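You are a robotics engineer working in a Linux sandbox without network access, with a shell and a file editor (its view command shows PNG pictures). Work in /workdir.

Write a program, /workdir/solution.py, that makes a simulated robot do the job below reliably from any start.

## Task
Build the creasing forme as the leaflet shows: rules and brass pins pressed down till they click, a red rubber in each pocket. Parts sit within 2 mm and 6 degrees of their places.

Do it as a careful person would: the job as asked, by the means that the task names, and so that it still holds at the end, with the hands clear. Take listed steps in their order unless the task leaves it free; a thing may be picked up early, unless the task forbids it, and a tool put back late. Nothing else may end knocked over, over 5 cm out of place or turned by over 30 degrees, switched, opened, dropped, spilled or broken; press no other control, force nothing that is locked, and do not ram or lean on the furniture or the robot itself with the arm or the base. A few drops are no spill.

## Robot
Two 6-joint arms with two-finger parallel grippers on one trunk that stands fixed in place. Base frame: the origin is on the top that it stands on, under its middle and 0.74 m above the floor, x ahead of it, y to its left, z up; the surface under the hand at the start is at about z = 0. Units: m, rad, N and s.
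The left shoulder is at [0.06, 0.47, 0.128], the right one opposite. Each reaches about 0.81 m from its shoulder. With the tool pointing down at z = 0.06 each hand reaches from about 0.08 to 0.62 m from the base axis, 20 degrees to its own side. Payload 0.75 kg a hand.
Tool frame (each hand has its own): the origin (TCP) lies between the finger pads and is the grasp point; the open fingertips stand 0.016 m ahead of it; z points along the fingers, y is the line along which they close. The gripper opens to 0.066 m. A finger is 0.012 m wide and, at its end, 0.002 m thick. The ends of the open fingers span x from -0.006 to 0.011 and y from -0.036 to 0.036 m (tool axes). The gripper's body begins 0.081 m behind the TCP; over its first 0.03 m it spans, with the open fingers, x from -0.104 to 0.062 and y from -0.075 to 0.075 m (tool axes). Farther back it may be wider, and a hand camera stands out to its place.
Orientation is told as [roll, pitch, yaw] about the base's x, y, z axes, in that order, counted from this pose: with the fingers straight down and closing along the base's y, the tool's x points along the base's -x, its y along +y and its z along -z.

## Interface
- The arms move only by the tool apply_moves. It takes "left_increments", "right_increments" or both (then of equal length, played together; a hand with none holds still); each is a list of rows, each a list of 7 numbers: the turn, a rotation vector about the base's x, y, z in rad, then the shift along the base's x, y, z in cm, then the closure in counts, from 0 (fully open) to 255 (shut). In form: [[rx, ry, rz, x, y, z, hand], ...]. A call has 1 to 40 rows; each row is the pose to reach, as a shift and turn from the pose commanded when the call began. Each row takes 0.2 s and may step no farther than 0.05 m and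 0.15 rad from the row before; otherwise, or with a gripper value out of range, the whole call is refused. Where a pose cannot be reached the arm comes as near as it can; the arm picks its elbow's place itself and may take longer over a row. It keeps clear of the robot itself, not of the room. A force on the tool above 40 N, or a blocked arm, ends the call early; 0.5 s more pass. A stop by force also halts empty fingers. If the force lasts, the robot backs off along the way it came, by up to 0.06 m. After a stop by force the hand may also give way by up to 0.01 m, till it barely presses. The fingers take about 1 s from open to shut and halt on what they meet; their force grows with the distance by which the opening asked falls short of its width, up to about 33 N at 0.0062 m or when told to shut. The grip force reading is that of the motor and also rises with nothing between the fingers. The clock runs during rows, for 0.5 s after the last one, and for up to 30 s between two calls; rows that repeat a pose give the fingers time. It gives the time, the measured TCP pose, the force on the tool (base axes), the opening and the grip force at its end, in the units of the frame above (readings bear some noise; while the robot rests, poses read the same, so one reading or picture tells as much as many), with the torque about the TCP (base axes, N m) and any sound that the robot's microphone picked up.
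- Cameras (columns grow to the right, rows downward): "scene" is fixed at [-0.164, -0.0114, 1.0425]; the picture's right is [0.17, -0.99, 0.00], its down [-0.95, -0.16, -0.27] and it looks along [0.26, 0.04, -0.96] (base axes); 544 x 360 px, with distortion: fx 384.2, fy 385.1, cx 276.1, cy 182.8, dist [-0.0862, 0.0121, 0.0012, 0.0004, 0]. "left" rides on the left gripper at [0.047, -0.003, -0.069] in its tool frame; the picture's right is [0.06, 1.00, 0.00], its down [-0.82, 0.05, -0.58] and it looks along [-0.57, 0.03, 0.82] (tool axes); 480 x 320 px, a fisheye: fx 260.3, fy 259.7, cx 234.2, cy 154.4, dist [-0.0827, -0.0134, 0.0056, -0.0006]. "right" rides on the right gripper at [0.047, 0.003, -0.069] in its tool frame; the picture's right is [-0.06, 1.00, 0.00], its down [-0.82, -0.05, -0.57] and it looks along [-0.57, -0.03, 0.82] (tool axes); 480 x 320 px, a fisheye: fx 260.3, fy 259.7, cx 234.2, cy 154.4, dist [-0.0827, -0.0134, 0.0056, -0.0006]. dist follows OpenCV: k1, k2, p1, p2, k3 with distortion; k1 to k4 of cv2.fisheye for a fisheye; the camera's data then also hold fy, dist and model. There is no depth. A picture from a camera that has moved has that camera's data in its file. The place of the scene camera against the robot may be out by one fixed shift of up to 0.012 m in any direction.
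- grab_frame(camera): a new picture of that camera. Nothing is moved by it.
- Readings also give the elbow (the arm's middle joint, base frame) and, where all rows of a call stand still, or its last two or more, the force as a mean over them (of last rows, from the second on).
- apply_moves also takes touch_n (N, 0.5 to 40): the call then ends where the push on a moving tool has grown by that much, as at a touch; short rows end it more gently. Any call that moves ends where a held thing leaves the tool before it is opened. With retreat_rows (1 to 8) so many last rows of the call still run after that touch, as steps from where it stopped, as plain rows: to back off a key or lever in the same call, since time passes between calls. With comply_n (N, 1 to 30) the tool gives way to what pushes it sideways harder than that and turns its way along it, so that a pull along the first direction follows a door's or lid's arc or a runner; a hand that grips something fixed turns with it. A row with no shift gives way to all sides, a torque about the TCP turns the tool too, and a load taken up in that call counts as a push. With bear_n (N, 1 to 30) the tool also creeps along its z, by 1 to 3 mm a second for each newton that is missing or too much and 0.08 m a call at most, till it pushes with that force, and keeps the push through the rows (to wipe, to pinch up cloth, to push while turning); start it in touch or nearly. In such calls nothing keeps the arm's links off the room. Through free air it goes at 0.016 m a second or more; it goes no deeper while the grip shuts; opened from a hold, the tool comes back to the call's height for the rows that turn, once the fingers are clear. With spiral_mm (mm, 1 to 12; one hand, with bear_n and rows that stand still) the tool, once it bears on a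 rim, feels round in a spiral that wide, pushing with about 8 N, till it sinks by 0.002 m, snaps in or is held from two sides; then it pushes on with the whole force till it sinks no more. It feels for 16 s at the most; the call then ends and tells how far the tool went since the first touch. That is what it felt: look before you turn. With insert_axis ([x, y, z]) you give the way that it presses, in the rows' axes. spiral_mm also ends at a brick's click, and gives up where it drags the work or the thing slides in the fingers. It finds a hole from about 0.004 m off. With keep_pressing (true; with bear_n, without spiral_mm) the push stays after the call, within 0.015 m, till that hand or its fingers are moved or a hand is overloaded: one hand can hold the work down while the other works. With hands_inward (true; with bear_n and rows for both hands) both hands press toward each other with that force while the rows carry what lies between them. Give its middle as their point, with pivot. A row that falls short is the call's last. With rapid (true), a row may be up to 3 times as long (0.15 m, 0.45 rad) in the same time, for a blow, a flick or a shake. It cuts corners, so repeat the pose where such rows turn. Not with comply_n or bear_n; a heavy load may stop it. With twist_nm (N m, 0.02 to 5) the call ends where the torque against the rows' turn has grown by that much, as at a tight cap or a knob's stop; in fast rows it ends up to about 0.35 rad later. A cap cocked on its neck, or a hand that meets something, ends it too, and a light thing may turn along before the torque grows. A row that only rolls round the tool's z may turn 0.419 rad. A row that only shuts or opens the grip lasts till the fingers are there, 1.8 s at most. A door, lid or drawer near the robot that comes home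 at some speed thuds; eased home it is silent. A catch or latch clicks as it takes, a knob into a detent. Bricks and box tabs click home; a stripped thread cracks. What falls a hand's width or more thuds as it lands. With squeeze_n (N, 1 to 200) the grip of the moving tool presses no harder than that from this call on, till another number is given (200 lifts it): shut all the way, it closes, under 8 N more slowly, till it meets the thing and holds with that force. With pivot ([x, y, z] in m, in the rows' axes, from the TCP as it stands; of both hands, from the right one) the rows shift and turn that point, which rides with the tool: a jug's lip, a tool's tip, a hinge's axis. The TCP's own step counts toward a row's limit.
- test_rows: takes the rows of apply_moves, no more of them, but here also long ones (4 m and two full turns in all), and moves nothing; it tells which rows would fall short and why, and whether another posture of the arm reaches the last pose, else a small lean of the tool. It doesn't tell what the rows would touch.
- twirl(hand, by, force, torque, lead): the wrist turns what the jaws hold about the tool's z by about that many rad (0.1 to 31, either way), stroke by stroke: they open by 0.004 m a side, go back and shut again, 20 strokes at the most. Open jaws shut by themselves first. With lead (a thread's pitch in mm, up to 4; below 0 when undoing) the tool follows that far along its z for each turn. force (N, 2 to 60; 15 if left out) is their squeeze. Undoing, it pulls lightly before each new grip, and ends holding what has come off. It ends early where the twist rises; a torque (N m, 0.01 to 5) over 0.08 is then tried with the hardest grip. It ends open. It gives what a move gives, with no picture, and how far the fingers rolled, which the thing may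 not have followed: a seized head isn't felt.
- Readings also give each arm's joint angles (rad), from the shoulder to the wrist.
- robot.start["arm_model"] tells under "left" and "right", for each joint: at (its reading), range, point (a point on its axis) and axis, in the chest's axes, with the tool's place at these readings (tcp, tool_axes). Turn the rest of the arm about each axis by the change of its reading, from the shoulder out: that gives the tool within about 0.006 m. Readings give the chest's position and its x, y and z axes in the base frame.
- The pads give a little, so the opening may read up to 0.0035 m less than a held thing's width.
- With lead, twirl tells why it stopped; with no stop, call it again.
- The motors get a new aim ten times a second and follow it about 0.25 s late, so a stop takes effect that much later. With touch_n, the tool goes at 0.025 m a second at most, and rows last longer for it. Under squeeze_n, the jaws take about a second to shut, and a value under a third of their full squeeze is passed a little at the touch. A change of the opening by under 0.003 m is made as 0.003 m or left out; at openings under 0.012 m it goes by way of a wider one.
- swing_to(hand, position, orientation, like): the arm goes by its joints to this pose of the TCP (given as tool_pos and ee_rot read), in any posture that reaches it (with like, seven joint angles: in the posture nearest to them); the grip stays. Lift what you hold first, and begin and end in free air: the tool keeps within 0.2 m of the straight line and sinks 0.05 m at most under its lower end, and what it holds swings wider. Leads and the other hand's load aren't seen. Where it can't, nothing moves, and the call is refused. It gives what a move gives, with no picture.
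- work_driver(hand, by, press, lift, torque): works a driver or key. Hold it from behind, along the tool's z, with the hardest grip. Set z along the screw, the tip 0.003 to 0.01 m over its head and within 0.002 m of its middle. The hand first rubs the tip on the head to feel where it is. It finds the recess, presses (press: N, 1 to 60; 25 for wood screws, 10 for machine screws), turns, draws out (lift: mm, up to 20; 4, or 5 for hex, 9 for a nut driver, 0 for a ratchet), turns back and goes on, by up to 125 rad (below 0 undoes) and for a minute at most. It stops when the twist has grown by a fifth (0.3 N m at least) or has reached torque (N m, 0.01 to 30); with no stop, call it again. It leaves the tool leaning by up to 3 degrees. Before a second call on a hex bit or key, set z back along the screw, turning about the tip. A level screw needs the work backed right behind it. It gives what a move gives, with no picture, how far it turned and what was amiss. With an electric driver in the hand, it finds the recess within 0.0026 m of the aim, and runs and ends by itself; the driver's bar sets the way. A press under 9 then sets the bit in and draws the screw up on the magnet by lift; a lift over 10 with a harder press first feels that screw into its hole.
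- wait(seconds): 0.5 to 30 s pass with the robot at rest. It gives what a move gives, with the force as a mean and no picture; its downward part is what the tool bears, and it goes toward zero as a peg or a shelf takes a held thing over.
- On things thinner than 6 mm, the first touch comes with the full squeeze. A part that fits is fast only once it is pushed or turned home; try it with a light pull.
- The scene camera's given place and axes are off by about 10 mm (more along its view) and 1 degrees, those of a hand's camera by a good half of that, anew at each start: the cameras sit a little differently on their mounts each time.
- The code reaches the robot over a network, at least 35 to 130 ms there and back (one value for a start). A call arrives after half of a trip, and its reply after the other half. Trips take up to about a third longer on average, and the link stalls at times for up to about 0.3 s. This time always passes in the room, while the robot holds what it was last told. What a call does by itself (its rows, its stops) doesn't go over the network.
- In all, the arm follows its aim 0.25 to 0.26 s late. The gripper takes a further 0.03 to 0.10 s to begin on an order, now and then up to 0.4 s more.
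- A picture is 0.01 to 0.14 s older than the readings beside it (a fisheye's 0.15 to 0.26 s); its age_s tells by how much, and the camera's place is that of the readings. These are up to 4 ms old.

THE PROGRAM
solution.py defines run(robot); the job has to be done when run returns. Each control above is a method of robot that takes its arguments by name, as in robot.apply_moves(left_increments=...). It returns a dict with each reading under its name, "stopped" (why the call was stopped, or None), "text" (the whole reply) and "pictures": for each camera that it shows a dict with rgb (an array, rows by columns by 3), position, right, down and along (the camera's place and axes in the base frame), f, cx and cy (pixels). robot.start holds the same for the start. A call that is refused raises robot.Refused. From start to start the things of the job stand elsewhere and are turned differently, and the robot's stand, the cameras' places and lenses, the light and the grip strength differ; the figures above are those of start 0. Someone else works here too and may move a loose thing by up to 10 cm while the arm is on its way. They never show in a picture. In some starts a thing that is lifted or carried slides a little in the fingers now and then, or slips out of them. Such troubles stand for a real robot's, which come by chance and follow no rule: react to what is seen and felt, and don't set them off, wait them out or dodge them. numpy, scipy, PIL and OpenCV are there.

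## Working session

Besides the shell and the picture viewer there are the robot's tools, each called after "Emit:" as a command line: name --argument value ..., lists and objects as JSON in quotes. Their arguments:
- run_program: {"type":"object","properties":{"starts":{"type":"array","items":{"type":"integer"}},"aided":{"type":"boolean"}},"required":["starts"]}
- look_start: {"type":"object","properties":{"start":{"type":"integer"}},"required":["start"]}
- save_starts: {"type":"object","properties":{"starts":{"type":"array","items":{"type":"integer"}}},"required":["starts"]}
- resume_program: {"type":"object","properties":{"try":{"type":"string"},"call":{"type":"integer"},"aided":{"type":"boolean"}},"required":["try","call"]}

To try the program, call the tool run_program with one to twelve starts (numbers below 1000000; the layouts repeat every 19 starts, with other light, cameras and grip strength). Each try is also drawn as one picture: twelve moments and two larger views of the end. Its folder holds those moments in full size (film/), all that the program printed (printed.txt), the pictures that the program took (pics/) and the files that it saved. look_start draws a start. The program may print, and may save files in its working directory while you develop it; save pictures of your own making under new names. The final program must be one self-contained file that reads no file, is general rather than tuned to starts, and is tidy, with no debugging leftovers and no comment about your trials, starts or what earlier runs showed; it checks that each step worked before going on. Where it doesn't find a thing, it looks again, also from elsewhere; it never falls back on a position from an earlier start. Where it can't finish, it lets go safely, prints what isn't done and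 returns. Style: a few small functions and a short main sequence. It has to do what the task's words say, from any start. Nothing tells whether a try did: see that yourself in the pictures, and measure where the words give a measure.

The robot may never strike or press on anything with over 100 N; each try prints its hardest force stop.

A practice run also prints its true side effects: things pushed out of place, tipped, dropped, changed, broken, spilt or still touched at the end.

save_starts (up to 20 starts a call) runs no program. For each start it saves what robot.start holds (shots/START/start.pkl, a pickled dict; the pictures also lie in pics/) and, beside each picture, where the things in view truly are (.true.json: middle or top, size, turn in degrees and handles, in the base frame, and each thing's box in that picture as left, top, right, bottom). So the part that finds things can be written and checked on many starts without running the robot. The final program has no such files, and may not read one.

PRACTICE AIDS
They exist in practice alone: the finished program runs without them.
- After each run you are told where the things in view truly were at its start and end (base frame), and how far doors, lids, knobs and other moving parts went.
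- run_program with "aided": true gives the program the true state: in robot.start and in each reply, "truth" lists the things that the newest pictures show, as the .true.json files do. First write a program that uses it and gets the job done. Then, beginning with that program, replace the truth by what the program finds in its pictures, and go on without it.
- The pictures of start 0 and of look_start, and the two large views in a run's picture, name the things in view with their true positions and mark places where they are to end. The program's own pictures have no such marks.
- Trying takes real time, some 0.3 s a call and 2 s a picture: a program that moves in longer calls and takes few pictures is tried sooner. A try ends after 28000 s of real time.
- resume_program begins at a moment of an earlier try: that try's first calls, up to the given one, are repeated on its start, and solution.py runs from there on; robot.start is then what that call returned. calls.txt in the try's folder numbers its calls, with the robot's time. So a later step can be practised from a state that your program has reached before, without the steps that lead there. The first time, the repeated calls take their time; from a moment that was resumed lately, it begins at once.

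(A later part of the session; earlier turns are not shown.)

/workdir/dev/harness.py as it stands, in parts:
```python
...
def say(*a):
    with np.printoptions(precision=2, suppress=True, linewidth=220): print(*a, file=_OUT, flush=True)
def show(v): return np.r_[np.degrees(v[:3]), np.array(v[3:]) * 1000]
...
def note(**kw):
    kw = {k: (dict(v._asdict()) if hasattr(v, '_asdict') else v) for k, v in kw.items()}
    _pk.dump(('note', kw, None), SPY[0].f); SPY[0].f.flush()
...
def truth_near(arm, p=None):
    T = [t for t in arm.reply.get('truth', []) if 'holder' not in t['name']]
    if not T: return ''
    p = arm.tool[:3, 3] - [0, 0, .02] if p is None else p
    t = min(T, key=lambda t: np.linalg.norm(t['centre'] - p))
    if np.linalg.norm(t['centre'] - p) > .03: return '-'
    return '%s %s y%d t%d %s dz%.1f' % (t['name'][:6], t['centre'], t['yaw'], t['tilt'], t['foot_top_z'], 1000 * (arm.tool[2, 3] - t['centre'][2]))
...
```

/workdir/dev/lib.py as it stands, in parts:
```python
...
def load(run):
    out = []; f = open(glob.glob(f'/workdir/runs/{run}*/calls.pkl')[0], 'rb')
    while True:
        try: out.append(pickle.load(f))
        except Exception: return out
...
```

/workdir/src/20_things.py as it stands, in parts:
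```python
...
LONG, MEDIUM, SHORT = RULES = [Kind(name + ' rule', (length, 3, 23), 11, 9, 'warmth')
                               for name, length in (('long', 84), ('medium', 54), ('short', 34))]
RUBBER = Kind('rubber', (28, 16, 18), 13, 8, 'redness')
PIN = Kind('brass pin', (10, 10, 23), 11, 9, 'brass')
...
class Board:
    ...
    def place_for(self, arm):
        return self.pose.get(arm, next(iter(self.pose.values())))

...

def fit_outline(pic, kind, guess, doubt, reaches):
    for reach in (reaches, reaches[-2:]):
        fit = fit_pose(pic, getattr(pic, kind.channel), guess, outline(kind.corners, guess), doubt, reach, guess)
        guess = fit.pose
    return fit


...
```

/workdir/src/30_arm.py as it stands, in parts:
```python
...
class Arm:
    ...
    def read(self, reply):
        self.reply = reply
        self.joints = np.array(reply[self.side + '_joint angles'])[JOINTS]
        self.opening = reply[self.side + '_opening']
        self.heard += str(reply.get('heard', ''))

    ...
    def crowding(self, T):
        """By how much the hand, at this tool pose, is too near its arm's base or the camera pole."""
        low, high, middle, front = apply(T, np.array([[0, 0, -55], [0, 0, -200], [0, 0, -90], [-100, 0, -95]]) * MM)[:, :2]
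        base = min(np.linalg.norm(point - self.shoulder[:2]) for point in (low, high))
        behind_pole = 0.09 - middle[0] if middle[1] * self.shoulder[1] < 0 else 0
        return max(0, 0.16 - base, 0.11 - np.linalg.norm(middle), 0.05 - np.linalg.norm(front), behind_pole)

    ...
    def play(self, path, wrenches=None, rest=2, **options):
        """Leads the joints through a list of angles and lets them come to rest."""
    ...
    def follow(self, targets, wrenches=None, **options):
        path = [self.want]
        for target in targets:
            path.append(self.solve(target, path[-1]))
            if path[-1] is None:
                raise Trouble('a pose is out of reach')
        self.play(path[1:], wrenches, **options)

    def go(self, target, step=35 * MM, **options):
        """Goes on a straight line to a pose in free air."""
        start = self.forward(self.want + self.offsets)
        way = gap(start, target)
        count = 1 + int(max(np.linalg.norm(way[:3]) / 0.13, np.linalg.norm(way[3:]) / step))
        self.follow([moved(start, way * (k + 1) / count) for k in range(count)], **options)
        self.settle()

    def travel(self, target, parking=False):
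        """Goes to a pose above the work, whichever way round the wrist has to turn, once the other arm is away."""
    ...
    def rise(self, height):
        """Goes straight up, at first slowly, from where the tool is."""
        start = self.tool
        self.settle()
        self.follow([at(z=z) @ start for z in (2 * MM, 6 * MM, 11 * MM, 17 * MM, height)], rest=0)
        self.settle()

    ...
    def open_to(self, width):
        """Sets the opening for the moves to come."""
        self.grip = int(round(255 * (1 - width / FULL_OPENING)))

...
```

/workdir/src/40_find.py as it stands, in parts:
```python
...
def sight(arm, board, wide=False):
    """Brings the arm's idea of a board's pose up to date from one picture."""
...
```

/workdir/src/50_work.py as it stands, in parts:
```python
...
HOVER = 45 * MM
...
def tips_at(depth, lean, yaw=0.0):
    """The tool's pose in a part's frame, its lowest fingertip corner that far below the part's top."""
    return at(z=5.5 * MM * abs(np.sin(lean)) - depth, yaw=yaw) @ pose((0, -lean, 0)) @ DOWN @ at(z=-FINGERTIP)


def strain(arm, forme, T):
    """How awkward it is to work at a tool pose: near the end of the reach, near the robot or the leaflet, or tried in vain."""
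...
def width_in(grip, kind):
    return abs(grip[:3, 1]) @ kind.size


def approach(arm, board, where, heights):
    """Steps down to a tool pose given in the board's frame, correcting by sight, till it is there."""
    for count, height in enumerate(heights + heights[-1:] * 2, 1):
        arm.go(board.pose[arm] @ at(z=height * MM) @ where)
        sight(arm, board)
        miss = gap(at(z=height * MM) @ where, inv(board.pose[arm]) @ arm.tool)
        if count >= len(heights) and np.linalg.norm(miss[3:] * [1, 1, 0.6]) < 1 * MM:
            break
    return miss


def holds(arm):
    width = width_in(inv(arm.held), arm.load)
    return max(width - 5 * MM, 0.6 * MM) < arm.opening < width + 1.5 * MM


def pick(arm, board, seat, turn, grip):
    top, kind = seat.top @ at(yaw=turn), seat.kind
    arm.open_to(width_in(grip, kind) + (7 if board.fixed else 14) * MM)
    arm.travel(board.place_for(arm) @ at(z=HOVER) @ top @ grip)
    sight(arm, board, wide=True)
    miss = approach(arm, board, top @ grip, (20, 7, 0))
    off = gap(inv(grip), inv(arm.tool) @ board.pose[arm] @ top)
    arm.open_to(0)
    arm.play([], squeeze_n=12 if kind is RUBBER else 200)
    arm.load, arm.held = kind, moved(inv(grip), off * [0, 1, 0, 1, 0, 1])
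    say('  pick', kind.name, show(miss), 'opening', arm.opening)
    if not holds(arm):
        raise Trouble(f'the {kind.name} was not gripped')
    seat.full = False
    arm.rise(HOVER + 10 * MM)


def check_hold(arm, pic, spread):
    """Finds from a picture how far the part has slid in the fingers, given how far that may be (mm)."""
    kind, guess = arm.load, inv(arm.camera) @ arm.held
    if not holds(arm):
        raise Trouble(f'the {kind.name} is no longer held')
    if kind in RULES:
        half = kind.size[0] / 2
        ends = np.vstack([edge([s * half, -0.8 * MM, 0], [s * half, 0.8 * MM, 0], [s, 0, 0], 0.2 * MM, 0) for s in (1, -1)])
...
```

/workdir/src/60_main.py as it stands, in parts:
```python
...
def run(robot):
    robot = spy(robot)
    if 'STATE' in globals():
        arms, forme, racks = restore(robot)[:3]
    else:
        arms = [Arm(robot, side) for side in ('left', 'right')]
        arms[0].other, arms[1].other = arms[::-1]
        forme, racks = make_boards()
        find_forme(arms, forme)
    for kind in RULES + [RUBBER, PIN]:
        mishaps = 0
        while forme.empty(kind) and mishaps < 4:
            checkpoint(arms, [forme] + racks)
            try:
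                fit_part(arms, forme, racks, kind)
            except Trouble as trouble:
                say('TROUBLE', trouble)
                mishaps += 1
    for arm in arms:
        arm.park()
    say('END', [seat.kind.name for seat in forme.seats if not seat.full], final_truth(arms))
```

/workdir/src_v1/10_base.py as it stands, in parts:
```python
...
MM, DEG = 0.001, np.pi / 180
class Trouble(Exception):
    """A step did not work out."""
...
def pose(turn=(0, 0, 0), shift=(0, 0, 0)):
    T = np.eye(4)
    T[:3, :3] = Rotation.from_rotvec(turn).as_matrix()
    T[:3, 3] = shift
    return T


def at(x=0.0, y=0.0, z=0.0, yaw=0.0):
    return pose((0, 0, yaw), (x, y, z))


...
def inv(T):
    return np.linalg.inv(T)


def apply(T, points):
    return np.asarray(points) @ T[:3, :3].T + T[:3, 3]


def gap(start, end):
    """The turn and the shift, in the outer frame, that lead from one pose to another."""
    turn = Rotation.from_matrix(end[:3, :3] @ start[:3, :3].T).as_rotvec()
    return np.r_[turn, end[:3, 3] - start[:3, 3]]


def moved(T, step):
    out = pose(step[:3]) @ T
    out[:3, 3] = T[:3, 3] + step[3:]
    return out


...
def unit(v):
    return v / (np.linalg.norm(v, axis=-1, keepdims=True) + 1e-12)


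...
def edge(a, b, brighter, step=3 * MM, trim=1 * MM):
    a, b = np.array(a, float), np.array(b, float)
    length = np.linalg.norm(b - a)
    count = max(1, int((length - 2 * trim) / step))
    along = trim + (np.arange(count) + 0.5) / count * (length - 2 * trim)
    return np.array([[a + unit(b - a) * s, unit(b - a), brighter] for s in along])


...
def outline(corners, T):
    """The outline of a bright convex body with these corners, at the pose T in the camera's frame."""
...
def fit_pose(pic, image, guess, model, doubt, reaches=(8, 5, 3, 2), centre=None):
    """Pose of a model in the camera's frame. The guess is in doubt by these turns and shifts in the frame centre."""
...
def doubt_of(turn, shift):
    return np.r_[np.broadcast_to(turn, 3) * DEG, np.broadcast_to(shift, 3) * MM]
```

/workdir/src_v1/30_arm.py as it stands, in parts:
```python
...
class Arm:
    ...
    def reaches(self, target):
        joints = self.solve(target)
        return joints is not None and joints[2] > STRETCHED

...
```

View /workdir/start0/pics/000_scene.png

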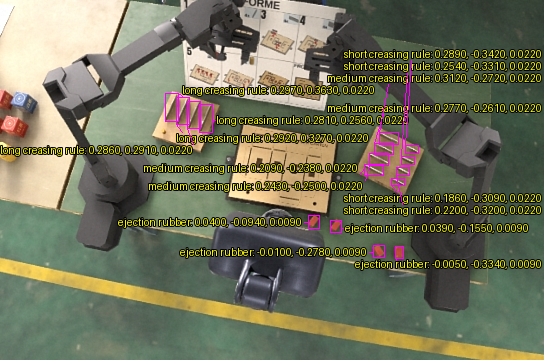

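```bash
cd /workdir && ls runs && ls runs/015_start0 && grep -v '^      sight' runs/015_start0/out.txt | cut -c1-230 | head -120
```

```text
002_start7
003_start0
004_start0
005_start0
007_start0
008_start0
009_start0
010_start0
011_start0
012_start0
013_start0
014_start0
015_start0
016_start0
017_start0
018_start0
019_start0
020_start0
021_start0
calls.pkl
calls.txt
film
film.png
out.txt
pics
printed.txt
solution.py
survey [('forme', np.int64(738), np.float64(1.0))] [ -2.6    4.16 -86.13 164.23  15.91  11.  ]
fingers 174 0.9775280898876404 [-0.64 -0.07  0.12  3.69  1.41 -3.93]
offsets [ 1.84 -0.18  0.12 -3.76 -1.85 -2.16] [177.39   9.37] -90.22088708886606 [0.3  1.67 0.75 1.99 0.95 0.52]
survey [('forme', np.int64(704), np.float64(1.0))] [ -3.12   1.82 -90.58 169.02   6.26  20.37]
fingers 177 0.9943820224719101 [ 0.79  0.1  -0.15  2.68 -0.62  3.88]
offsets [ 2.19  0.35 -0.71 -2.16 -1.23  0.35] [169.73  13.96] -88.79207335958277 [0.19 0.92 0.19 1.58 0.98 0.22]
checkpoint 26
survey [('rack of long rules', np.int64(234), np.float64(0.64)), ('rack of short rules', np.int64(282), np.float64(0.76))] [  -0.46    0.05 -106.82  253.86 -280.36   20.9 ]
survey [('rack of long rules', np.int64(209), np.float64(0.59)), ('rack of short rules', np.int64(177), np.float64(0.49))] [ -0.23  -0.2  -99.   270.97 311.25  18.47]
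long rule [('left', np.float64(0.3), 0, array([60.,  0.]))] 0.1 s 54.7
  pick long rule [-0.13  0.26  0.13 -0.46  0.32  0.55] opening 0.0016
  hold 16 [0.08 0.   2.08] long c [0.175, -0.042, 0.053] y-90 t1 [0.041, 0.065] dz19.6
    * 77.8 heard: snap
  enter 0 miss [ 0.21 -0.05  0.09  0.46  0.22  0.29] foot [  0.37   0.43   0.14  -0.22  -0.03 -11.33] long c [0.175, -0.05, 0.017] y-90 t0 [0.005, 0.029] dz18.4
  placed long c [0.175, -0.05, 0.017] y-90 t0 [0.005, 0.028] dz65.1
checkpoint 61
long rule [('left', np.float64(0.1), 0, array([0., 0.]))] 0.0 s 82.0
  pick long rule [0.22 0.03 0.09 0.36 0.23 0.26] opening 0.0016
  hold 16 [-0.11  0.    1.24] long c [0.175, 0.018, 0.053] y-90 t0 [0.041, 0.065] dz19.8
    * 106.1 heard: snap
  enter 0 miss [-0.06 -0.01 -0.07 -0.27  0.37 -0.25] foot [  0.4    0.22   0.14  -0.16   0.01 -11.55] long c [0.175, 0.01, 0.017] y-90 t0 [0.005, 0.029] dz18.6
  placed long c [0.175, 0.01, 0.017] y-90 t0 [0.005, 0.028] dz63.4
checkpoint 90
long rule [('left', np.float64(1.1), 10, array([-40.,   0.]))] 0.1 s 110.3
  pick long rule [ 0.16 -0.45 -0.3   0.12 -0.41  0.57] opening 0.0016
  hold 8 [ 0.18 -0.    0.57] long c [0.175, 0.057, 0.053] y-90 t0 [0.041, 0.065] dz19.7
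  enter 0 miss [-0.24  0.07  0.06 -0.34 -0.21 -0.8 ] foot [ 0.01  0.15  0.23 -0.5  -0.16 -7.29] long c [0.175, 0.05, 0.023] y-90 t8 [0.006, 0.04] dz19.6
  press 8  [2.0, -4.6, 21.0] long c [0.175, 0.05, 0.023] y-90 t8 [0.005, 0.04] dz18.2
  press 14  [2.5, -2.6, 23.3] long c [0.175, 0.05, 0.023] y-90 t8 [0.005, 0.04] dz17.9
  press 18  [6.0, -7.3, 26.9] long c [0.175, 0.05, 0.023] y-90 t8 [0.005, 0.04] dz17.2
  placed long c [0.175, 0.05, 0.023] y-90 t8 [0.005, 0.04] dz58.2
  home [ 0.27 -0.27 -0.15  1.11 -0.12  1.61]
    * 153.2 stopped in row 5 (left hand): the force on the tool passed its limit at 40 N (the readings are from after the stop); the commanded pose is now the measured one
  clicked False
checkpoint 133
long rule [('left', np.float64(1.1), 10, array([-100.,    0.]))] 0.0 s 154.7
  pick long rule [-0.18 -0.18  0.   -0.16  0.56  0.19] opening 0.0016
  hold 8 [ 0.22 -0.    0.68] long c [0.175, 0.118, 0.053] y-90 t1 [0.041, 0.065] dz19.2
  enter 0 miss [ 0.05  0.01 -0.07  0.01 -0.12 -0.02] foot [-0.71  0.    0.22  0.92 -1.41 -1.17] long c [0.176, 0.109, 0.029] y-90 t1 [0.017, 0.04] dz18.4
  hold 8 [ 0.1 -0.   0.3] long c [0.175, 0.119, 0.053] y-90 t0 [0.041, 0.065] dz19.4
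  enter 1 miss [-0.44  0.2  -0.29 -0.63  0.08 -1.34] foot [-0.85 -0.24  0.56  0.81 -0.89 -1.38] long c [0.175, 0.109, 0.028] y-89 t1 [0.016, 0.041] dz19.0
  hold 8 [ 0.2 -0.   0.6] long c [0.175, 0.117, 0.053] y-90 t1 [0.04, 0.065] dz18.6
  enter 2 miss [ 0.06  0.08 -0.09  0.21 -0.6  -0.71] foot [  0.23   0.42   0.42   0.47   0.08 -10.8 ] long c [0.175, 0.11, 0.018] y-90 t1 [0.006, 0.031] dz19.0
    * 199.2 heard: snap
  press 8 snap [1.9, -0.7, 16.6] long c [0.175, 0.11, 0.017] y-90 t0 [0.005, 0.028] dz18.4
  placed long c [0.175, 0.11, 0.017] y-90 t0 [0.005, 0.028] dz62.4
checkpoint 183
medium rule [('right', np.float64(3.6), 20, array([ 30., -85.]))] 0.3 s 203.3
  pick medium rule [-0.11 -0.02  0.2   0.45  0.19  0.2 ] opening 0.0016
  hold 16 [-0.76  0.    1.28] medium [0.08, -0.019, 0.053] y-90 t1 [0.041, 0.065] dz21.7
  enter 0 miss [-0.1   0.24 -0.37  0.08  0.63  1.52] foot [ -0.21   0.33   0.27  -0.25   0.18 -10.14] medium [0.09, -0.02, 0.018] y-90 t0 [0.006, 0.03] dz20.5
    * 232.4 heard: snap
  press 8 snap [0.5, 0.9, 14.8] medium [0.09, -0.02, 0.017] y-90 t0 [0.005, 0.028] dz20.8
  placed medium [0.09, -0.02, 0.017] y-90 t0 [0.005, 0.028] dz65.4
checkpoint 214
medium rule [('right', np.float64(2.2), 20, array([-70.,  85.]))] 0.2 s 206.8
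  pick medium rule [ 0.28  0.31  0.07 -0.09 -0.31  0.54] opening 0.0016
  hold 11 [-0.07  0.    2.85] medium [0.251, 0.082, 0.053] y-90 t0 [0.041, 0.064] dz20.1
  enter 0 miss [-0.07  0.01  0.09 -0.38  0.63 -0.8 ] foot [-0.1   0.72 -0.07 -0.66 -0.21 -9.87] medium [0.26, 0.08, 0.018] y-90 t1 [0.005, 0.03] dz20.4
    * 260.1 heard: snap
  press 8 snap [2.7, 9.0, 17.0] medium [0.26, 0.08, 0.017] y-90 t0 [0.005, 0.028] dz20.7
  placed medium [0.26, 0.08, 0.017] y-90 t0 [0.005, 0.028] dz65.9
checkpoint 242
medium rule [('right', np.float64(1.7), 10, array([-70.,  47.]))] 0.1 s 206.8
  pick medium rule [ 0.3   0.28  0.14 -0.15 -0.57  0.16] opening 0.0016
  hold 8 [0.08 0.   0.41] medium [0.213, 0.081, 0.052] y-90 t1 [0.04, 0.064] dz21.6
  enter 0 miss [ 0.11 -0.02  0.05  0.33  0.53 -0.73] foot [ 0.    0.57  0.28 -0.23  0.03 -9.78] medium [0.222, 0.08, 0.018] y-90 t2 [0.005, 0.03] dz21.2
    * 290.1 heard: snap
  press 8 snap [-1.2, -6.2, 14.1] medium [0.222, 0.08, 0.017] y-90 t0 [0.005, 0.028] dz20.7
  placed medium [0.222, 0.08, 0.017] y-90 t0 [0.005, 0.028] dz64.8
checkpoint 272
medium rule [('right', np.float64(1.9), 0, array([ 30., -47.]))] 0.0 s 206.8
  pick medium rule [-0.04  0.01 -0.    0.58  0.22 -0.02] opening 0.0016
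  hold 16 [ 1.52 -0.    1.52] medium [0.119, -0.018, 0.054] y90 t0 [0.042, 0.066] dz18.0
  enter 0 miss [ 0.02 -0.01  0.01 -0.38  0.46  0.26] foot [ -0.14   0.4   -0.17  -0.01  -0.04 -10.47] medium [0.128, -0.02, 0.018] y90 t1 [0.006, 0.03] dz18.3
    * 333.2 heard: snap
  press 8 snap [0.0, 7.3, 18.1] medium [0.128, -0.02, 0.017] y90 t0 [0.005, 0.028] dz18.3
  placed medium [0.128, -0.02, 0.017] y90 t0 [0.005, 0.028] dz63.6
checkpoint 302
short rule [('right', np.float64(0.0), 0, array([-20., -47.]))] 0.1 s 206.8
  pick short rule [-0.22 -0.17  0.23  0.11 -0.19 -0.22] opening 0.0016
  hold 16 [ 0.6  -0.    0.96] short  [0.119, 0.032, 0.052] y-90 t0 [0.04, 0.064] dz18.9
  enter 0 miss [-0.14 -0.16 -0.    0.09 -0.52  0.73] foot [ 0.17  0.07  0.07 -0.27 -0.16 -9.14] short  [0.128, 0.03, 0.019] y-90 t0 [0.007, 0.031] dz18.6
    * 361.9 heard: snap
  press 8 snap [1.7, 10.6, 19.9] short  [0.128, 0.03, 0.017] y-90 t0 [0.005, 0.028] dz17.9
  placed short  [0.128, 0.03, 0.017] y-90 t0 [0.005, 0.028] dz63.6
checkpoint 330
short rule [('right', np.float64(0.0), 0, array([-20.,  47.]))] 0.1 s 206.8
  pick short rule [-0.15  0.15 -0.09 -0.02  0.21 -0.2 ] opening 0.0016
  hold 15 [ 1.19 -0.    0.73] short  [0.213, 0.033, 0.052] y-90 t0 [0.041, 0.064] dz18.8
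    * 389.7 heard: snap
  enter 0 miss [-0.   -0.06  0.42 -0.36 -0.14 -0.95] foot [  0.19   0.15  -0.28  -0.04  -0.17 -12.14] short  [0.222, 0.03, 0.017] y-90 t0 [0.005, 0.028] dz18.0
  placed short  [0.222, 0.03, 0.017] y-90 t0 [0.005, 0.028] dz63.7
checkpoint 357
short rule [('right', np.float64(0.0), 0, array([80., 47.]))] 0.0 s 206.8
  pick short rule [-0.05 -0.04 -0.03 -0.68  0.48  0.14] opening 0.0016
  hold 16 [ 0.62 -0.    1.12] short  [0.213, -0.068, 0.053] y-90 t0 [0.041, 0.064] dz18.8
  enter 0 miss [-0.2  -0.15  0.32  0.28  0.25 -0.27] foot [  0.17   0.02  -0.23  -0.47  -0.11 -10.62] short  [0.222, -0.07, 0.018] y-90 t0 [0.006, 0.029] dz18.4
    * 418.0 heard: snap
  press 8 snap [1.0, 0.2, 17.0] short  [0.222, -0.07, 0.017] y-90 t0 [0.005, 0.028] dz18.5
  placed short  [0.222, -0.07, 0.017] y-90 t0 [0.005, 0.028] dz63.2
checkpoint 385
short rule [('right', np.float64(0.0), 0, array([ 80., -47.]))] 0.0 s 206.8
  pick short rule [-0.26  0.27  0.16  0.12 -0.39 -0.08] opening 0.0016
  hold 16 [ 0.66 -0.    1.19] short  [0.119, -0.067, 0.052] y-90 t1 [0.041, 0.064] dz19.4
  enter 0 miss [-0.01  0.23  0.4  -0.22  0.45 -0.45] foot [  0.1    0.07   0.06  -0.51   0.16 -10.11] short  [0.128, -0.07, 0.018] y-90 t1 [0.006, 0.03] dz19.3
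    * 446.8 heard: snap
  press 8 snap [1.8, 6.5, 17.8] short  [0.128, -0.07, 0.017] y-90 t0 [0.005, 0.028] dz18.9
  placed short  [0.128, -0.07, 0.017] y-90 t0 [0.005, 0.028] dz64.1
checkpoint 415
rubber 69 0.72 [  0.21  -0.03 -29.44  36.33 -91.91  15.67]
rubber [('left', np.float64(4.6), 0, array([-70.,   0.]))] 0.2 s 206.8
    * 471.0 left hand out of reach, approached as far as the arm can: row 37 (row 37: the arm would meet the robot's body; short by 0.004 m and 0.017 rad)
```

```bash
cd /workdir && python3 - <<'EOF'
import re
p='src/50_work.py'; s=open(p).read()
head=s[:s.index('def approach(')]
new = '''def approach(arm, board, where, heights):
    """Steps down to a tool pose given in the board's frame, correcting by sight, till it is there."""
    for count, height in enumerate(heights + heights[-1:] * 2, 1):
        target = board.pose[arm] @ at(z=height * MM) @ where
        if count > len(heights):
            arm.follow([at(z=4 * MM) @ target], rest=0)
        arm.go(target)
        sight(arm, board)
        miss = gap(at(z=height * MM) @ where, inv(board.pose[arm]) @ arm.tool)
        if count >= len(heights) and np.linalg.norm(miss[3:] * [1, 1, 0.5]) < 1 * MM:
            break
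    return miss


def holds(arm):
    width = width_in(inv(arm.held), arm.load)
    return max(width - 5 * MM, 0.6 * MM) < arm.opening < width + 1.5 * MM


def pick(arm, board, seat, turn, grip):
    top, kind = seat.top @ at(yaw=turn), seat.kind
    arm.open_to(width_in(grip, kind) + (7 if board.fixed else 14) * MM)
    arm.travel(board.place_for(arm) @ at(z=HOVER) @ top @ grip)
    sight(arm, board, wide=True)
    miss = approach(arm, board, top @ grip, (20, 7, 0))
    off = gap(inv(grip), inv(arm.tool) @ board.pose[arm] @ top)
    arm.open_to(0)
    arm.play([], squeeze_n=12 if kind is RUBBER else 200)
    arm.load, arm.held = kind, moved(inv(grip), off * [0, 1, 0, 1, 0, 1])
    say('  pick', kind.name, show(miss), 'opening', arm.opening)
    if not holds(arm):
        raise Trouble(f'the {kind.name} was not gripped')
    seat.full = False
    arm.rise(HOVER + 10 * MM)


def check_hold(arm, pic, tamped):
    """Finds from a picture how the part has slid in the fingers: up or down, or if it was just tamped, sideways."""
    kind, guess = arm.load, inv(arm.camera) @ arm.held
    if not holds(arm):
        raise Trouble(f'the {kind.name} is no longer held')
    spread = np.maximum((1 - abs(arm.held[1, :3])) * ((2, 2, 0) if tamped else (1, 1, 3) if kind in RULES else (0, 0, 3)), 0.02)
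    if kind in RULES:
        half = kind.size[0] / 2
        ends = np.vstack([edge([s * half, -0.8 * MM, 0], [s * half, 0.8 * MM, 0], [s, 0, 0], 0.2 * MM, 0) for s in (1, -1)])
        fit = fit_pose(pic, pic.warmth, guess, ends, doubt_of(0.01, spread), (10, 4, 2), guess)
    else:
        fit = fit_outline(pic, kind, guess, doubt_of((0.01, 8 if kind is PIN else 0.01, 0.01), spread), (10, 5, 3, 2), at(z=-5 * MM))
    note(what='hold', fit=fit, camera=arm.camera, held=arm.held, load=kind.name)
    say('  hold', fit.hits.sum(), show(gap(at(), inv(guess) @ fit.pose)), truth_near(arm))
    arm.held = arm.camera @ fit.pose


def wrench_at(T, point, force):
    return np.r_[np.cross(point - T[:3, 3], force), force]


def foot_of(arm, mouth):
    """The pose of the held part's underside, seen from a seat's mouth."""
    return inv(mouth) @ arm.tool @ arm.held @ at(z=-arm.load.size[2])


def tool_for(arm, foot):
    return foot @ at(z=arm.load.size[2]) @ inv(arm.held)


def tamp(arm, forme, beside):
    """Presses the held part flat on the board, which levels it in the fingers and shows how deep it sits in them."""
    approach(arm, forme, tool_for(arm, beside), (9,))
    spot = forme.pose[arm] @ beside
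    targets = [tool_for(arm, spot @ at(z=height * MM)) for height in (5, 2, 0, -1, -2)]
    arm.follow(targets, [wrench_at(T, spot[:3, 3], [0, 0, -force]) for T, force in zip(targets, (0, 1, 2, 3, 4))])
    sight(arm, forme)
    foot = gap(at(), foot_of(arm, forme.pose[arm] @ beside))
    say('  tamp', show(foot), truth_near(arm))
    height, swing = arm.load.size[2], abs(arm.held[1, :3])
    arm.held = arm.held @ at(z=-height) @ pose(-foot[:3] * swing, (0, 0, -foot[5])) @ at(z=height)


# A part goes in corner first: the corner is swept against the seat's side and then its end, and the part is set upright.
#                 shift (mm)         share of tilt   push (N)
#                 along across up    roll  pitch     along across up
ENTRY = np.array([[-2.5, -2.0, 2.0,  1.0,  1.0,      0.0,  0.0,  0.0],
                  [-2.5, -1.8, 0.0,  1.0,  1.0,      0.0,  0.0,  0.0],
                  [-2.5, -1.2, -1.3, 1.0,  1.0,      0.0,  0.0, -0.3],
                  [-2.5, -0.4, -1.7, 1.0,  1.0,      0.0,  0.4, -0.4],
                  [-2.5, 0.4, -2.0,  1.0,  1.0,      0.0,  1.0, -0.4],
                  [-2.5, 1.2, -2.3,  1.0,  1.0,      0.0,  1.6, -0.4],
                  [-2.0, 1.4, -2.6,  0.8,  1.0,      0.2,  1.8, -0.4],
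                  [-1.0, 0.8, -2.8,  0.5,  1.0,      0.8,  1.0, -0.4],
                  [0.5,  0.3, -3.0,  0.3,  1.0,      1.5,  0.3, -0.4],
                  [1.5,  0.0, -3.0,  0.1,  1.0,      2.2,  0.0, -0.4],
                  [1.5,  0.0, -3.2,  0.0,  0.8,      2.4,  0.0, -0.5],
                  [1.5,  0.0, -3.6,  0.0,  0.5,      2.2,  0.0, -1.0],
                  [1.0,  0.0, -4.2,  0.0,  0.2,      1.5,  0.0, -1.0],
                  [0.3,  0.0, -5.0,  0.0,  0.0,      0.6,  0.0, -1.5]])
PIN_ENTRY = np.array([[0, -1.2, 2.0,  0.9, 0, 0, 0.0, 0.0],
                      [0, -1.2, 0.0,  0.9, 0, 0, 0.0, 0.0],
                      [0, -0.8, -1.0, 0.9, 0, 0, 0.0, -0.3],
                      [0, 0.0, -1.3,  0.9, 0, 0, 0.2, -0.5],
                      [0, 0.7, -1.5,  0.9, 0, 0, 0.6, -0.5],
                      [0, 0.7, -1.6,  0.5, 0, 0, 0.6, -0.7],
                      [0, 0.3, -1.8,  0.2, 0, 0, 0.3, -1.0],
                      [0, 0.0, -2.0,  0.0, 0, 0, 0.0, -1.5]])


def enter(arm, forme, mouth, attempt):
    """Leads the held part into the mouth of its seat, by another corner at each attempt."""
    kind = arm.load
    steps = PIN_ENTRY if kind is PIN else ENTRY
    outward = np.sign((apply(forme.pose[arm], mouth[:3, 3]) - arm.shoulder) @ (forme.pose[arm] @ mouth)[:3, :2])
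    signs = np.r_[outward * [(kind is not PIN) * (-1) ** (attempt // 2), (-1) ** attempt], 1]
    corner = kind.size / 2 * signs * [1, 1, 0]
    tilt = np.array([-signs[1] * 7, signs[0] * (3 if kind is LONG else 4), 0]) * DEG
    wheres = [tool_for(arm, mouth @ pose(tilt * [*step[3:5], 0], corner + step[:3] * signs * MM) @ at(*-corner)) for step in steps]
    miss = approach(arm, forme, wheres[0], (10, 3, 0))
    frame, targets = forme.pose[arm] @ mouth, [forme.pose[arm] @ where for where in wheres[1:]]
    arm.follow(targets, [wrench_at(T, apply(frame, corner * step[3:5].max()), frame[:3, :3] @ (step[5:] * signs))
                         for T, step in zip(targets, steps[1:])])
    sight(arm, forme)
    say('  enter', attempt, 'radial %.1f' % abs(unit((frame[:3, 3] - arm.shoulder)[:2]) @ frame[:2, 1]), 'miss', show(miss)[3:], 'foot', show(gap(at(), foot_of(arm, forme.pose[arm] @ mouth))) * np.r_[1, 1, 1, signs[0] or 1, signs[1], 1], truth_near(arm))


def push(arm, forme, mouth, home):
    """Pushes the held part down its seat in small steps, no harder than needed; tells whether it is well down."""
    kind, force, before = arm.load, 1.5, -np.inf
    depth = kind.size[2] - kind.proud
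    while True:
        frame = forme.pose[arm] @ mouth
        sunk = -foot_of(arm, frame)[2, 3]
        down = sunk > 0.72 * depth
        force = 1.5 * force + 1 if sunk - before < 0.7 * MM else max(force, 5.5 * (down and kind is not RUBBER))
        limit = 4 if kind is RUBBER or sunk < 1.2 * MM else 18 if down else 12 if kind is PIN else 6
        say('    push %.1f' % force, show(gap(at(), foot_of(arm, frame))), arm.reply[arm.side + '_ft_force'], arm.heard, truth_near(arm))
        if arm.clicked or force > limit or down and not home:
            break
        target, before = tool_for(arm, frame @ at(z=-min(sunk + max(1.5 * MM, sunk / 2), depth + 0.5 * MM))), sunk
        arm.want = arm.joints
        arm.follow([target], [wrench_at(target, frame[:3, 3], [0, 0, -force])])
        if sunk < 6 * MM and not down:
            sight(arm, forme)
    arm.follow([arm.tool], rest=0)
    return down or arm.clicked


def let_go(arm):
    arm.open_to(width_in(inv(arm.held), arm.load) + 7 * MM)
    arm.load = arm.held = None
    arm.play([])
    arm.rise(HOVER)


def place(arm, forme, seat, turn, home):
    """Puts the held part in a seat of the forme and, if it is to stay there, presses it down."""
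    kind, mouth, arm.heard = seat.kind, seat.pose @ at(yaw=turn), ''
    aside = at(x=22 * MM) if kind is RUBBER else at(y=3 * MM * np.sign(mouth[:3, 3] @ mouth[:3, 1] + 1e-6))
    above = mouth @ (aside @ aside @ aside if kind in RULES else at()) @ at(z=22 * MM)
    arm.travel(forme.pose[arm] @ tool_for(arm, above @ at(z=13 * MM)))
    pic = sight(arm, forme, wide=True)
    for attempt in range(6):
        tamped = kind is RUBBER or attempt > 0 and kind in RULES
        if tamped:
            if not attempt:
                check_hold(arm, pic, False)
            tamp(arm, forme, mouth @ aside)
            arm.rise(22 * MM)
        arm.go(forme.pose[arm] @ tool_for(arm, above))
        check_hold(arm, sight(arm, forme), tamped)
        enter(arm, forme, mouth, attempt)
        if push(arm, forme, mouth, home):
            break
        arm.rise(25 * MM)
    else:
        raise Trouble(f'the {kind.name} does not go in')
    seat.full = True
    let_go(arm)
    say('  placed', arm.heard, truth_near(arm, (forme.pose[arm] @ mouth)[:3, 3]))


def press_home(arm, forme, seat):
    """Presses a part down with the shut fingertips, across it if it is a rule, harder and harder till it clicks."""
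    options = [(lean / 10 + 2 * np.cos(turn * DEG) ** 2 * (seat.kind in RULES), seat.top @ tips_at(0, lean * DEG, turn * DEG) @ at(x=5 * MM * (lean > 0) * -1))
               for lean in (0, 12, 24, 35) for turn in range(0, 360, 30)]
    where = min(options, key=lambda option: option[0] + strain(arm, forme, forme.pose[arm] @ option[1]))[1]
    arm.open_to(3 * MM)
    arm.travel(forme.pose[arm] @ at(z=35 * MM) @ where)
    sight(arm, forme, wide=True)
    say('  home', show(approach(arm, forme, where, (12, 6))))
    target, top = forme.pose[arm] @ where, apply(forme.pose[arm], seat.top[:3, 3])
    arm.follow([at(z=height * MM) @ target for height in (3, 1)], rest=0)
    for force in (8, 14, 20, 26):
        if not arm.clicked:
            arm.follow([at(z=0.5 * MM) @ target, target], [wrench_at(target, top, [0, 0, -force * share]) for share in (0.7, 1)])
            say('  press', force, arm.heard, arm.reply[arm.side + '_ft_force'], truth_near(arm))
    arm.follow([target], rest=0)
    arm.rise(HOVER)
'''
open(p,'w').write(head+new)
p='src/20_things.py'; s=open(p).read()
s=s.replace('''def fit_outline(pic, kind, guess, doubt, reaches):
    for reach in (reaches, reaches[-2:]):
        fit = fit_pose(pic, getattr(pic, kind.channel), guess, outline(kind.corners, guess), doubt, reach, guess)''','''def fit_outline(pic, kind, guess, doubt, reaches, pivot=at()):
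    for reach in (reaches, reaches[-2:]):
        fit = fit_pose(pic, getattr(pic, kind.channel), guess, outline(kind.corners, guess), doubt, reach, guess @ pivot)''')
open(p,'w').write(s)
p='src/30_arm.py'; s=open(p).read()
s=s.replace("return max(0, 0.16 - base,","return max(0, 0.175 - base,")
open(p,'w').write(s)
p='src/60_main.py'; s=open(p).read()
s=s.replace('''                say('TROUBLE', trouble)
                mishaps += 1''','''                say('TROUBLE', trouble)
                mishaps += 1
                if any(arm.load for arm in arms):
                    return''')
open(p,'w').write(s)
EOF
dev/mk.sh dev/st.py
```

```text
(no output)
```

Emit:
resume_program --try "015_start0" --call 415 --aided true

```text
start 0: the program ran to its end; ended at 966 s after 501 calls; force stops 0; side effects: none; picture: runs/022_start0/film.png
truly, at the start (base frame, m): ejection rubber middle [0.04, -0.094, 0.009], turned -118.0 degrees; ejection rubber middle [0.039, -0.155, 0.009], turned -115.0 degrees; ejection rubber middle [-0.01, -0.278, 0.009], turned -51.0 degrees; ejection rubber middle [-0.005, -0.334, 0.009], turned -84.0 degrees; long creasing rule middle [0.297, 0.363, 0.022], turned -99.0 degrees; long creasing rule middle [0.292, 0.327, 0.022], turned -99.0 degrees; long creasing rule middle [0.286, 0.291, 0.022], turned -99.0 degrees; long creasing rule middle [0.281, 0.256, 0.022], turned -99.0 degrees; medium creasing rule middle [0.209, -0.238, 0.022], turned -108.0 degrees; medium creasing rule middle [0.243, -0.25, 0.022], turned -108.0 degrees; medium creasing rule middle [0.277, -0.261, 0.022], turned -108.0 degrees; medium creasing rule middle [0.312, -0.272, 0.022], turned -108.0 degrees; short creasing rule middle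 [0.186, -0.309, 0.022], turned -108.0 degrees; short creasing rule middle [0.22, -0.32, 0.022], turned -108.0 degrees; short creasing rule middle [0.254, -0.331, 0.022], turned -108.0 degrees; short creasing rule middle [0.289, -0.342, 0.022], turned -108.0 degrees
truly, at the end (base frame, m): ejection rubber middle [0.175, 0.08, 0.021], turned -90.0 degrees; ejection rubber middle [0.175, -0.07, 0.021], turned 90.0 degrees; ejection rubber middle [0.175, 0.03, 0.021], turned -91.0 degrees; ejection rubber middle [0.175, -0.02, 0.021], turned -90.0 degrees; long creasing rule middle [0.175, 0.01, 0.017], turned -90.0 degrees; long creasing rule middle [0.175, -0.05, 0.017], turned -90.0 degrees; long creasing rule middle [0.175, 0.05, 0.023], turned -90.0 degrees; long creasing rule middle [0.175, 0.11, 0.017], turned -90.0 degrees; medium creasing rule middle [0.09, -0.02, 0.017], turned -90.0 degrees; medium creasing rule middle [0.26, 0.08, 0.017], turned -90.0 degrees; medium creasing rule middle [0.222, 0.08, 0.017], turned -90.0 degrees; medium creasing rule middle [0.128, -0.02, 0.017], turned 90.0 degrees; short creasing rule middle [0.128, 0.03, 0.017], turned -90.0 degrees; short creasing rule middle [0.222, 0.03, 0.017], turned -90.0 degrees; short creasing rule middle [0.222, -0.07, 0.017], turned -90.0 degrees; short creasing rule middle [0.128, -0.07, 0.017], turned -90.0 degrees
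```

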